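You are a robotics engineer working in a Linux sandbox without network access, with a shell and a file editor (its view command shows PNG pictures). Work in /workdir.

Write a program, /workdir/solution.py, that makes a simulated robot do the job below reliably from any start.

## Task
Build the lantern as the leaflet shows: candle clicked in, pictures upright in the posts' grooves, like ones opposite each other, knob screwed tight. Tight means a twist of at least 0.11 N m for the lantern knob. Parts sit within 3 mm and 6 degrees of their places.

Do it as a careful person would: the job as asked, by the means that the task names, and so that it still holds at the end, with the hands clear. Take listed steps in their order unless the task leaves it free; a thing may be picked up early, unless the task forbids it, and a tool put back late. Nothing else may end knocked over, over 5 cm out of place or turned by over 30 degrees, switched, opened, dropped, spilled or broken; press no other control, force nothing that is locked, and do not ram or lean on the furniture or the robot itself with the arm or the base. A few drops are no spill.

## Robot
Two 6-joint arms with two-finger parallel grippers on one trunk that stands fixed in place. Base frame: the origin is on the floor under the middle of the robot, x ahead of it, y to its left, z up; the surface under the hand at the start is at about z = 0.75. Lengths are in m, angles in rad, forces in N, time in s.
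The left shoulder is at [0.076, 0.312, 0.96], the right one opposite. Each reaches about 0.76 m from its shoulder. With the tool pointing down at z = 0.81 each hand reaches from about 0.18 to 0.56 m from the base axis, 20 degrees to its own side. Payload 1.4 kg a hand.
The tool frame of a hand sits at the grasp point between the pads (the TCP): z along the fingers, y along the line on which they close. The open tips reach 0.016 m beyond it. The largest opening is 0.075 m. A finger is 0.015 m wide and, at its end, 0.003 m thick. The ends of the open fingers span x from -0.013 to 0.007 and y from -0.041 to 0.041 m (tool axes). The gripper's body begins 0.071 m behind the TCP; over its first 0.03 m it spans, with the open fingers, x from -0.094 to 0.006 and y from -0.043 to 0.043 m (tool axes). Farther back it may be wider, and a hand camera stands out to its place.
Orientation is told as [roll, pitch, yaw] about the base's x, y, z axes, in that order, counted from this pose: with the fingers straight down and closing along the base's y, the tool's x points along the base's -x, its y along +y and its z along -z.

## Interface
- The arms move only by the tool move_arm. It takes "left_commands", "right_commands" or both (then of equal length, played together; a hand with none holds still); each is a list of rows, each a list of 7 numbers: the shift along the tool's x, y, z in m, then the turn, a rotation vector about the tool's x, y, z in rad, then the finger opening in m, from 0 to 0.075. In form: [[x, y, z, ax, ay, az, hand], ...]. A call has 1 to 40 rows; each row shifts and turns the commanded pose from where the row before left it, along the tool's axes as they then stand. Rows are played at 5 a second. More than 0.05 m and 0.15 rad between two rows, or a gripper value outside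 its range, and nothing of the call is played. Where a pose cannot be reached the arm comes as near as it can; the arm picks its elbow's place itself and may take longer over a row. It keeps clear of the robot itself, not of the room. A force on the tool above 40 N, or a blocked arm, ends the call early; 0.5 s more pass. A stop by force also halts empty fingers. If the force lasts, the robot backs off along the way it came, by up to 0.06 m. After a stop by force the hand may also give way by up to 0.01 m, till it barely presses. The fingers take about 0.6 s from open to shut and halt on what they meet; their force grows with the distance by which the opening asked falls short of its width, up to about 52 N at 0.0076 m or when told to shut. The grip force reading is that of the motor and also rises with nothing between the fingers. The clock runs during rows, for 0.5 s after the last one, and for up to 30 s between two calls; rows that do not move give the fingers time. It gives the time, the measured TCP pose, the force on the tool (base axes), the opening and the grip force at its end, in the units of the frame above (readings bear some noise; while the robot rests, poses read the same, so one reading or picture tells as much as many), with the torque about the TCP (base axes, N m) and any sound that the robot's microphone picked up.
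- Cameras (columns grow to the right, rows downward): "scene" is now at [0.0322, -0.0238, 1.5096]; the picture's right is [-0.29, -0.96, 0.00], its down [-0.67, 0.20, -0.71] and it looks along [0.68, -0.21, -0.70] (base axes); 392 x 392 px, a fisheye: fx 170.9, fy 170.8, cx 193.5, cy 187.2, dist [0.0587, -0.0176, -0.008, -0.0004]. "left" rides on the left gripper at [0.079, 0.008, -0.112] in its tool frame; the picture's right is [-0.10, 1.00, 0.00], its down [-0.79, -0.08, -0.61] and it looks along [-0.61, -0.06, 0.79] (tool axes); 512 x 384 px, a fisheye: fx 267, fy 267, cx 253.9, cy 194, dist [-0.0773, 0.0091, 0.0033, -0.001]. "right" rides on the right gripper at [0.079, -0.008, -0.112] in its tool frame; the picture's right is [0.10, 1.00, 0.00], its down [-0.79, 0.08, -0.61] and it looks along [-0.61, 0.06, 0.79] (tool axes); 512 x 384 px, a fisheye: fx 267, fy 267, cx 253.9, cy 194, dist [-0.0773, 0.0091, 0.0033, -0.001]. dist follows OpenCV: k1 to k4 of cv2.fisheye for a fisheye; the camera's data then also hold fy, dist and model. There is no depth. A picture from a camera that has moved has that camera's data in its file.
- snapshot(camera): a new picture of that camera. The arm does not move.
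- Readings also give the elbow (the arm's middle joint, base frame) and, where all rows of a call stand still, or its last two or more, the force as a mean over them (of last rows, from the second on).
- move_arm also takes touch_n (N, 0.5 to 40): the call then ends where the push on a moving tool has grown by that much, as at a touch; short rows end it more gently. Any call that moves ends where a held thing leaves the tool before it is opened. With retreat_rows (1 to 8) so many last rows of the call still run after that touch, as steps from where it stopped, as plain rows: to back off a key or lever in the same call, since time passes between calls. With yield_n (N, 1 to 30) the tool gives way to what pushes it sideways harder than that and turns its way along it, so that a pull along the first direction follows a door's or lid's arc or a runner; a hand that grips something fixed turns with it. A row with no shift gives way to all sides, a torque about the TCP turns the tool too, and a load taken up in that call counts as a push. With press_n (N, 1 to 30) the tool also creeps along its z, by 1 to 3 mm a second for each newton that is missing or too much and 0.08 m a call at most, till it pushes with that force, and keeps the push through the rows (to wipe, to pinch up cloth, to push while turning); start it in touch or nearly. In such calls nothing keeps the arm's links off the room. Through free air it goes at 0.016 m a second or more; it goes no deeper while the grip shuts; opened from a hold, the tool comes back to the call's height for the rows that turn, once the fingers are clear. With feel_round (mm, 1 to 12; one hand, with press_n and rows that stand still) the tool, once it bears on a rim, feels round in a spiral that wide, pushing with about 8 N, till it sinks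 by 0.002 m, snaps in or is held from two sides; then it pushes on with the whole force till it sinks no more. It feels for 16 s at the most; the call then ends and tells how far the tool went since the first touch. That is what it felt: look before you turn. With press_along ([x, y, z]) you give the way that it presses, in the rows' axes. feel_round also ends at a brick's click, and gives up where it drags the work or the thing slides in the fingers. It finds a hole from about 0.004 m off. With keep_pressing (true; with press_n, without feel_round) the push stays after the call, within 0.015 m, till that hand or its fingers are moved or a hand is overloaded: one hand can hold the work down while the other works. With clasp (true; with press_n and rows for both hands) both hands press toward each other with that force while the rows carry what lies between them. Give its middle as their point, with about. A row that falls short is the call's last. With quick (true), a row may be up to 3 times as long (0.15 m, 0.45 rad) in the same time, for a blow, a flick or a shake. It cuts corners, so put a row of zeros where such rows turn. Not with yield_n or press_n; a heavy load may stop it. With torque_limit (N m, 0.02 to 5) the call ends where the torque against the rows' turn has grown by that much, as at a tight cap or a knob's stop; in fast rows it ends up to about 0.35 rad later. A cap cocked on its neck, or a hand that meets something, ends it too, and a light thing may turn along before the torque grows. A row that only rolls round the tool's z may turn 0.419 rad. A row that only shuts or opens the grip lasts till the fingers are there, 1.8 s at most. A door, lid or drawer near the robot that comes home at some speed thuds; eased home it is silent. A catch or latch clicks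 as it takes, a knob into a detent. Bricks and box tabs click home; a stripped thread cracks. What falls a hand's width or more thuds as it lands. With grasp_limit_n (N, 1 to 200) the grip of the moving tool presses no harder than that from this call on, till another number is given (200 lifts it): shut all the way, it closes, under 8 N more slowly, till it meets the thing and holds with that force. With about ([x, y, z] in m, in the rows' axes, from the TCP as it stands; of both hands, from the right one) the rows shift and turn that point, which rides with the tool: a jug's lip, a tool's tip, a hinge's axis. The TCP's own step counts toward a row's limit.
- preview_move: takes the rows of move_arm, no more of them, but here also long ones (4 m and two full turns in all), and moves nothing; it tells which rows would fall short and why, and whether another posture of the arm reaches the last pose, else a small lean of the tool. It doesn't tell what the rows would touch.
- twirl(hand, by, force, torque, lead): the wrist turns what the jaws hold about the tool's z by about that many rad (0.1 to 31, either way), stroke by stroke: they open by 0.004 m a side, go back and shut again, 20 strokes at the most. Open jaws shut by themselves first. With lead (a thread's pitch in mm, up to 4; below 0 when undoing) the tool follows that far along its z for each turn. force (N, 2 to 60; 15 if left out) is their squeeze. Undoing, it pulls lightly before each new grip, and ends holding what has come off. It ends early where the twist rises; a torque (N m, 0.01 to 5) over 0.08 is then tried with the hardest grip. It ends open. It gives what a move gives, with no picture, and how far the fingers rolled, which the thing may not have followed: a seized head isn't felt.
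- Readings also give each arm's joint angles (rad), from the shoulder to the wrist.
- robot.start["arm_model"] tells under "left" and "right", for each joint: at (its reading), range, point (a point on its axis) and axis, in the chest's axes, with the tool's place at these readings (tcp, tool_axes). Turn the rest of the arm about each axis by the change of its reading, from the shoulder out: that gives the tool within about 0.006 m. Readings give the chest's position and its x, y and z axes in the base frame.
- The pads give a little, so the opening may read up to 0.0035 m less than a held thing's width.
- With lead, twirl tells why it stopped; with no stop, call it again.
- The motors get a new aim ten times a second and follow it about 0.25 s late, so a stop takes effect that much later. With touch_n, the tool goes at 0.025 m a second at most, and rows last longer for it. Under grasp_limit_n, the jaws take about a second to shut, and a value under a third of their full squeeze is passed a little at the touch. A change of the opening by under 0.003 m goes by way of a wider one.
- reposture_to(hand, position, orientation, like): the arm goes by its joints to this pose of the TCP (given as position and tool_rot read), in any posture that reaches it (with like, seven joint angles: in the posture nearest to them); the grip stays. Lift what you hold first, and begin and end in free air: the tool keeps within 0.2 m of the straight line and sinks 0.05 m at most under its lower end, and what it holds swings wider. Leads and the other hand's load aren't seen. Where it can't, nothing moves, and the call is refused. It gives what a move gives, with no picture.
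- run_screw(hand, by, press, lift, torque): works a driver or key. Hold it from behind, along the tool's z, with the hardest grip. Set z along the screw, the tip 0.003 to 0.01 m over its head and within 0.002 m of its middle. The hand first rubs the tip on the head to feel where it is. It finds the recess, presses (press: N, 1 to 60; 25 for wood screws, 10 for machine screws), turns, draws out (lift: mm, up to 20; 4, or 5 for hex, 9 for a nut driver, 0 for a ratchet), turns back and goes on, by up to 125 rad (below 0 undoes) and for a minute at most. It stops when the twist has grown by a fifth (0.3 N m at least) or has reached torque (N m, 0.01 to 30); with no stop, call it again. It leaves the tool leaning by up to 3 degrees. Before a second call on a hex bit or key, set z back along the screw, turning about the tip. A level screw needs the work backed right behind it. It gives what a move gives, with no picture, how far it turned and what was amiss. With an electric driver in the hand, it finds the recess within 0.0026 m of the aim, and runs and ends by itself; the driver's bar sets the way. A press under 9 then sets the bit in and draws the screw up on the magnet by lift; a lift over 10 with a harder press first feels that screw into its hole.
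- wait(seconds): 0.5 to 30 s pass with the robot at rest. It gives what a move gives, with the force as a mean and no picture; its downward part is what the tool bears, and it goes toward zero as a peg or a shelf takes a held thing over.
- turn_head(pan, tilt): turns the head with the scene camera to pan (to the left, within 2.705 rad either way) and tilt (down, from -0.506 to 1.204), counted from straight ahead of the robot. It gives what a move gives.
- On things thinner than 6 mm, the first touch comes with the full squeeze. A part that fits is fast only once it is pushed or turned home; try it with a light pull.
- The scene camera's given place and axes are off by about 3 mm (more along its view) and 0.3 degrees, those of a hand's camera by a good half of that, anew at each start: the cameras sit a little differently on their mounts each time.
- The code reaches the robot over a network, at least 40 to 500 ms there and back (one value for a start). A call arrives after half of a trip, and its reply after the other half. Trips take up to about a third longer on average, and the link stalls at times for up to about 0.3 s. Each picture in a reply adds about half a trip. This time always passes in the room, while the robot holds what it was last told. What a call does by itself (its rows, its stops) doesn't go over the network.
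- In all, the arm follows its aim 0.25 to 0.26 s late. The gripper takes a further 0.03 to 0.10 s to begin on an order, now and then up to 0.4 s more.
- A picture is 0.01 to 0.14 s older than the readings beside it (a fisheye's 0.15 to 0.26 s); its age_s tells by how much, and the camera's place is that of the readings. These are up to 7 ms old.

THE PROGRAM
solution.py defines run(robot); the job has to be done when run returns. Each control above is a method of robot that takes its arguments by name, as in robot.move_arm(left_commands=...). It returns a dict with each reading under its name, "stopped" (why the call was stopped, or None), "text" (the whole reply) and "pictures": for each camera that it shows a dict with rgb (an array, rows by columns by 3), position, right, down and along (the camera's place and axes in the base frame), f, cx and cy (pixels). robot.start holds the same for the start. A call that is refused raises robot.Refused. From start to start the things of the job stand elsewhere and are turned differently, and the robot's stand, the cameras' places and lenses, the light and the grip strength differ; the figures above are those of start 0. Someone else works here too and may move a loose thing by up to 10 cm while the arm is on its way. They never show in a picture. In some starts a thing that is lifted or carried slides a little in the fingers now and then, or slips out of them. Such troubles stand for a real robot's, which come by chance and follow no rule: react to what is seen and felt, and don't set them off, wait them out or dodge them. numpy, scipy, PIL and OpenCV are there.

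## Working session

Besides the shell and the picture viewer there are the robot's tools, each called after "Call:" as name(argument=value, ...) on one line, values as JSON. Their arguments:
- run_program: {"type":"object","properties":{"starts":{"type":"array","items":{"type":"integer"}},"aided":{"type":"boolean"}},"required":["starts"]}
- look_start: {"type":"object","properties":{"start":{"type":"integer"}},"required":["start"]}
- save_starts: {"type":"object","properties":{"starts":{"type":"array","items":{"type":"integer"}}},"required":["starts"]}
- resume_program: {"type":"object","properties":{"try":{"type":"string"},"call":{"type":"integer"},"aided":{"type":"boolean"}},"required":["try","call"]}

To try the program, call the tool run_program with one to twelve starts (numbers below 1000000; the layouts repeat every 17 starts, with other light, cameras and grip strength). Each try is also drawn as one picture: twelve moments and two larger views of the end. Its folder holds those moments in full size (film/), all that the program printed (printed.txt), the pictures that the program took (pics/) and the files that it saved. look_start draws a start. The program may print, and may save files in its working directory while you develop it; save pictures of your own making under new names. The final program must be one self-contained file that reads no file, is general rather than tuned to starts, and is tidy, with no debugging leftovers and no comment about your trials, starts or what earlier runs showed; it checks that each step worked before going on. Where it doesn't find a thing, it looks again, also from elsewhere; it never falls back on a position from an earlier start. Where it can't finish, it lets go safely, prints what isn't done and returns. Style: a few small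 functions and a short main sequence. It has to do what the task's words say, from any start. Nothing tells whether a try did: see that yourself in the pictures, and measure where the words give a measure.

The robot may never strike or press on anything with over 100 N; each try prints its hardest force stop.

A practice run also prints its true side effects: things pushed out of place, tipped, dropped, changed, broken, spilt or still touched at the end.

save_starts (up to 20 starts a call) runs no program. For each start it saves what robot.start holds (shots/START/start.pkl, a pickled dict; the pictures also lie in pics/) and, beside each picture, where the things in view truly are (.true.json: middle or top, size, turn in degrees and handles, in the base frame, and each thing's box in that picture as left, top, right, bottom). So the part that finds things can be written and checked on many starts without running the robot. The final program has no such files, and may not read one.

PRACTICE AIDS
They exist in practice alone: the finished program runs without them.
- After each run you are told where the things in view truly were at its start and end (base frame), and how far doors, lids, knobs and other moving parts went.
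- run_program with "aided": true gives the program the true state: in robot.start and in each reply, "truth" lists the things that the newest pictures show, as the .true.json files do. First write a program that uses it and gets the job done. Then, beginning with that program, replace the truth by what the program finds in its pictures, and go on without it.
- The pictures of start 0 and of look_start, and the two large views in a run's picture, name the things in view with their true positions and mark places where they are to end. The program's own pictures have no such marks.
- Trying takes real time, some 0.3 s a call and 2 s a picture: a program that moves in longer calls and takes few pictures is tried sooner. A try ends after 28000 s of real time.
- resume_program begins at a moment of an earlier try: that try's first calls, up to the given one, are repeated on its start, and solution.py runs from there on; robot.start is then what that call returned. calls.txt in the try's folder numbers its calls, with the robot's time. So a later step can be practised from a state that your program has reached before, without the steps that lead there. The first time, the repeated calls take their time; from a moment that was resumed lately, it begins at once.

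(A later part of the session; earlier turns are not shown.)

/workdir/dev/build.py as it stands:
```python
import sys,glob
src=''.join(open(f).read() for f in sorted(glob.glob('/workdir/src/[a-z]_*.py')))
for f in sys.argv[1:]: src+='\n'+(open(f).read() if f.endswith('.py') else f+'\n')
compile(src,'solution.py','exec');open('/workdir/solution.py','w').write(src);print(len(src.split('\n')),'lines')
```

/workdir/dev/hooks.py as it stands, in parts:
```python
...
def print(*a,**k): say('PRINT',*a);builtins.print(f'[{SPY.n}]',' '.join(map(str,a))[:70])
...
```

View /workdir/dev/b.png

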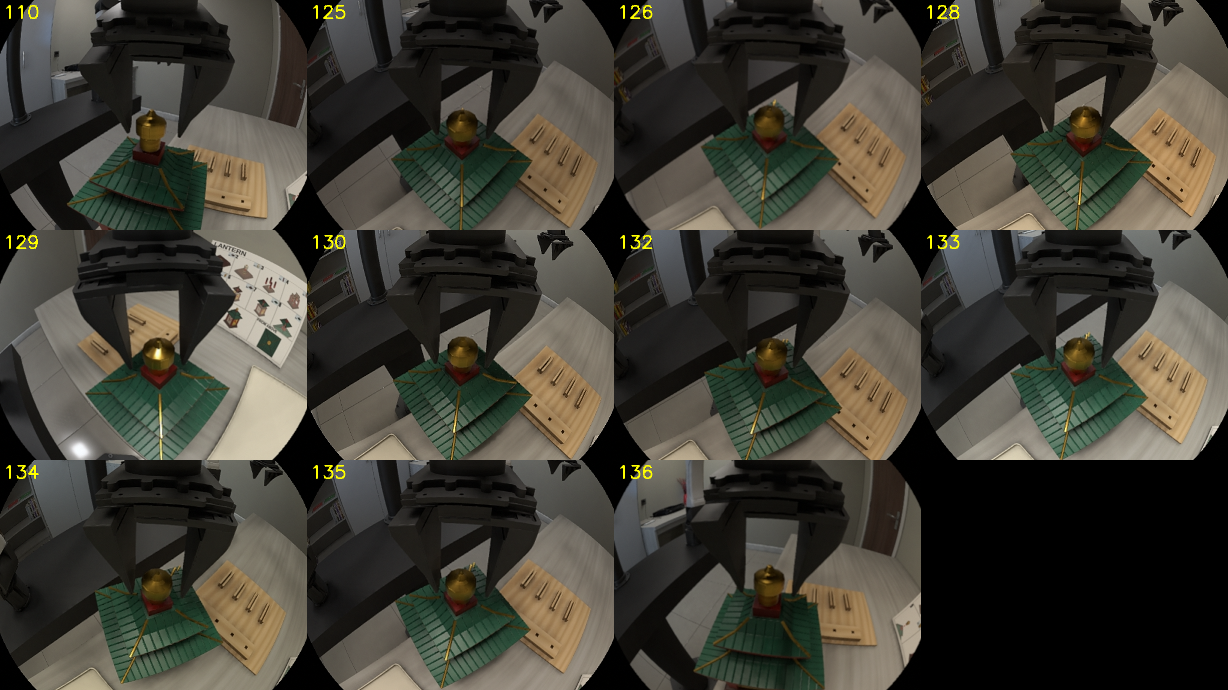

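```bash
cd /workdir; python3 dev/build.py; diff dev/solution_v9.py solution.py; python3 -c "import solution; print(callable(solution.run))"; grep -nE "open\(|pickle|truth|imwrite|dev_run|CK=" solution.py; cp solution.py dev/solution_v10.py
```

```text
1700 lines
765c765
<         self.arms = [Arm(self, robot, name) for name in SIDE]
---
>         self.arms, self.gripped = [Arm(self, robot, name) for name in SIDE], np.eye(4)
1155c1155,1156
<         part.set(arm, inv(grip), spread(0, 0, 0, 0, 0, 10 * (part is self.base)))
---
>         self.gripped = inv(grip)
>         part.set(arm, self.gripped, spread(0, 0, 0, 0, 0, 10 * (part is self.base)))
1547c1548,1549
<         """Gets clear with a part that is still in the fingers; looks for any other."""
---
>         """Gets clear with a part that is still in the fingers; looks for any other.
>         A panel that seems to have turned in them till its seat is out of reach is judged anew, from the way it was gripped."""
1550a1553,1555
>                 if part in self.panels and leeway(arm.joints_for(seat.over(part, PANEL.clear + 12))) < 0:
>                     part.set(arm, self.gripped, spread(0, 0, 0, 0, 0, 0))
>                     part.loosen(in_fingers(part, 3, 0.3, 3, 0.7, 5, 0.7))
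True
```

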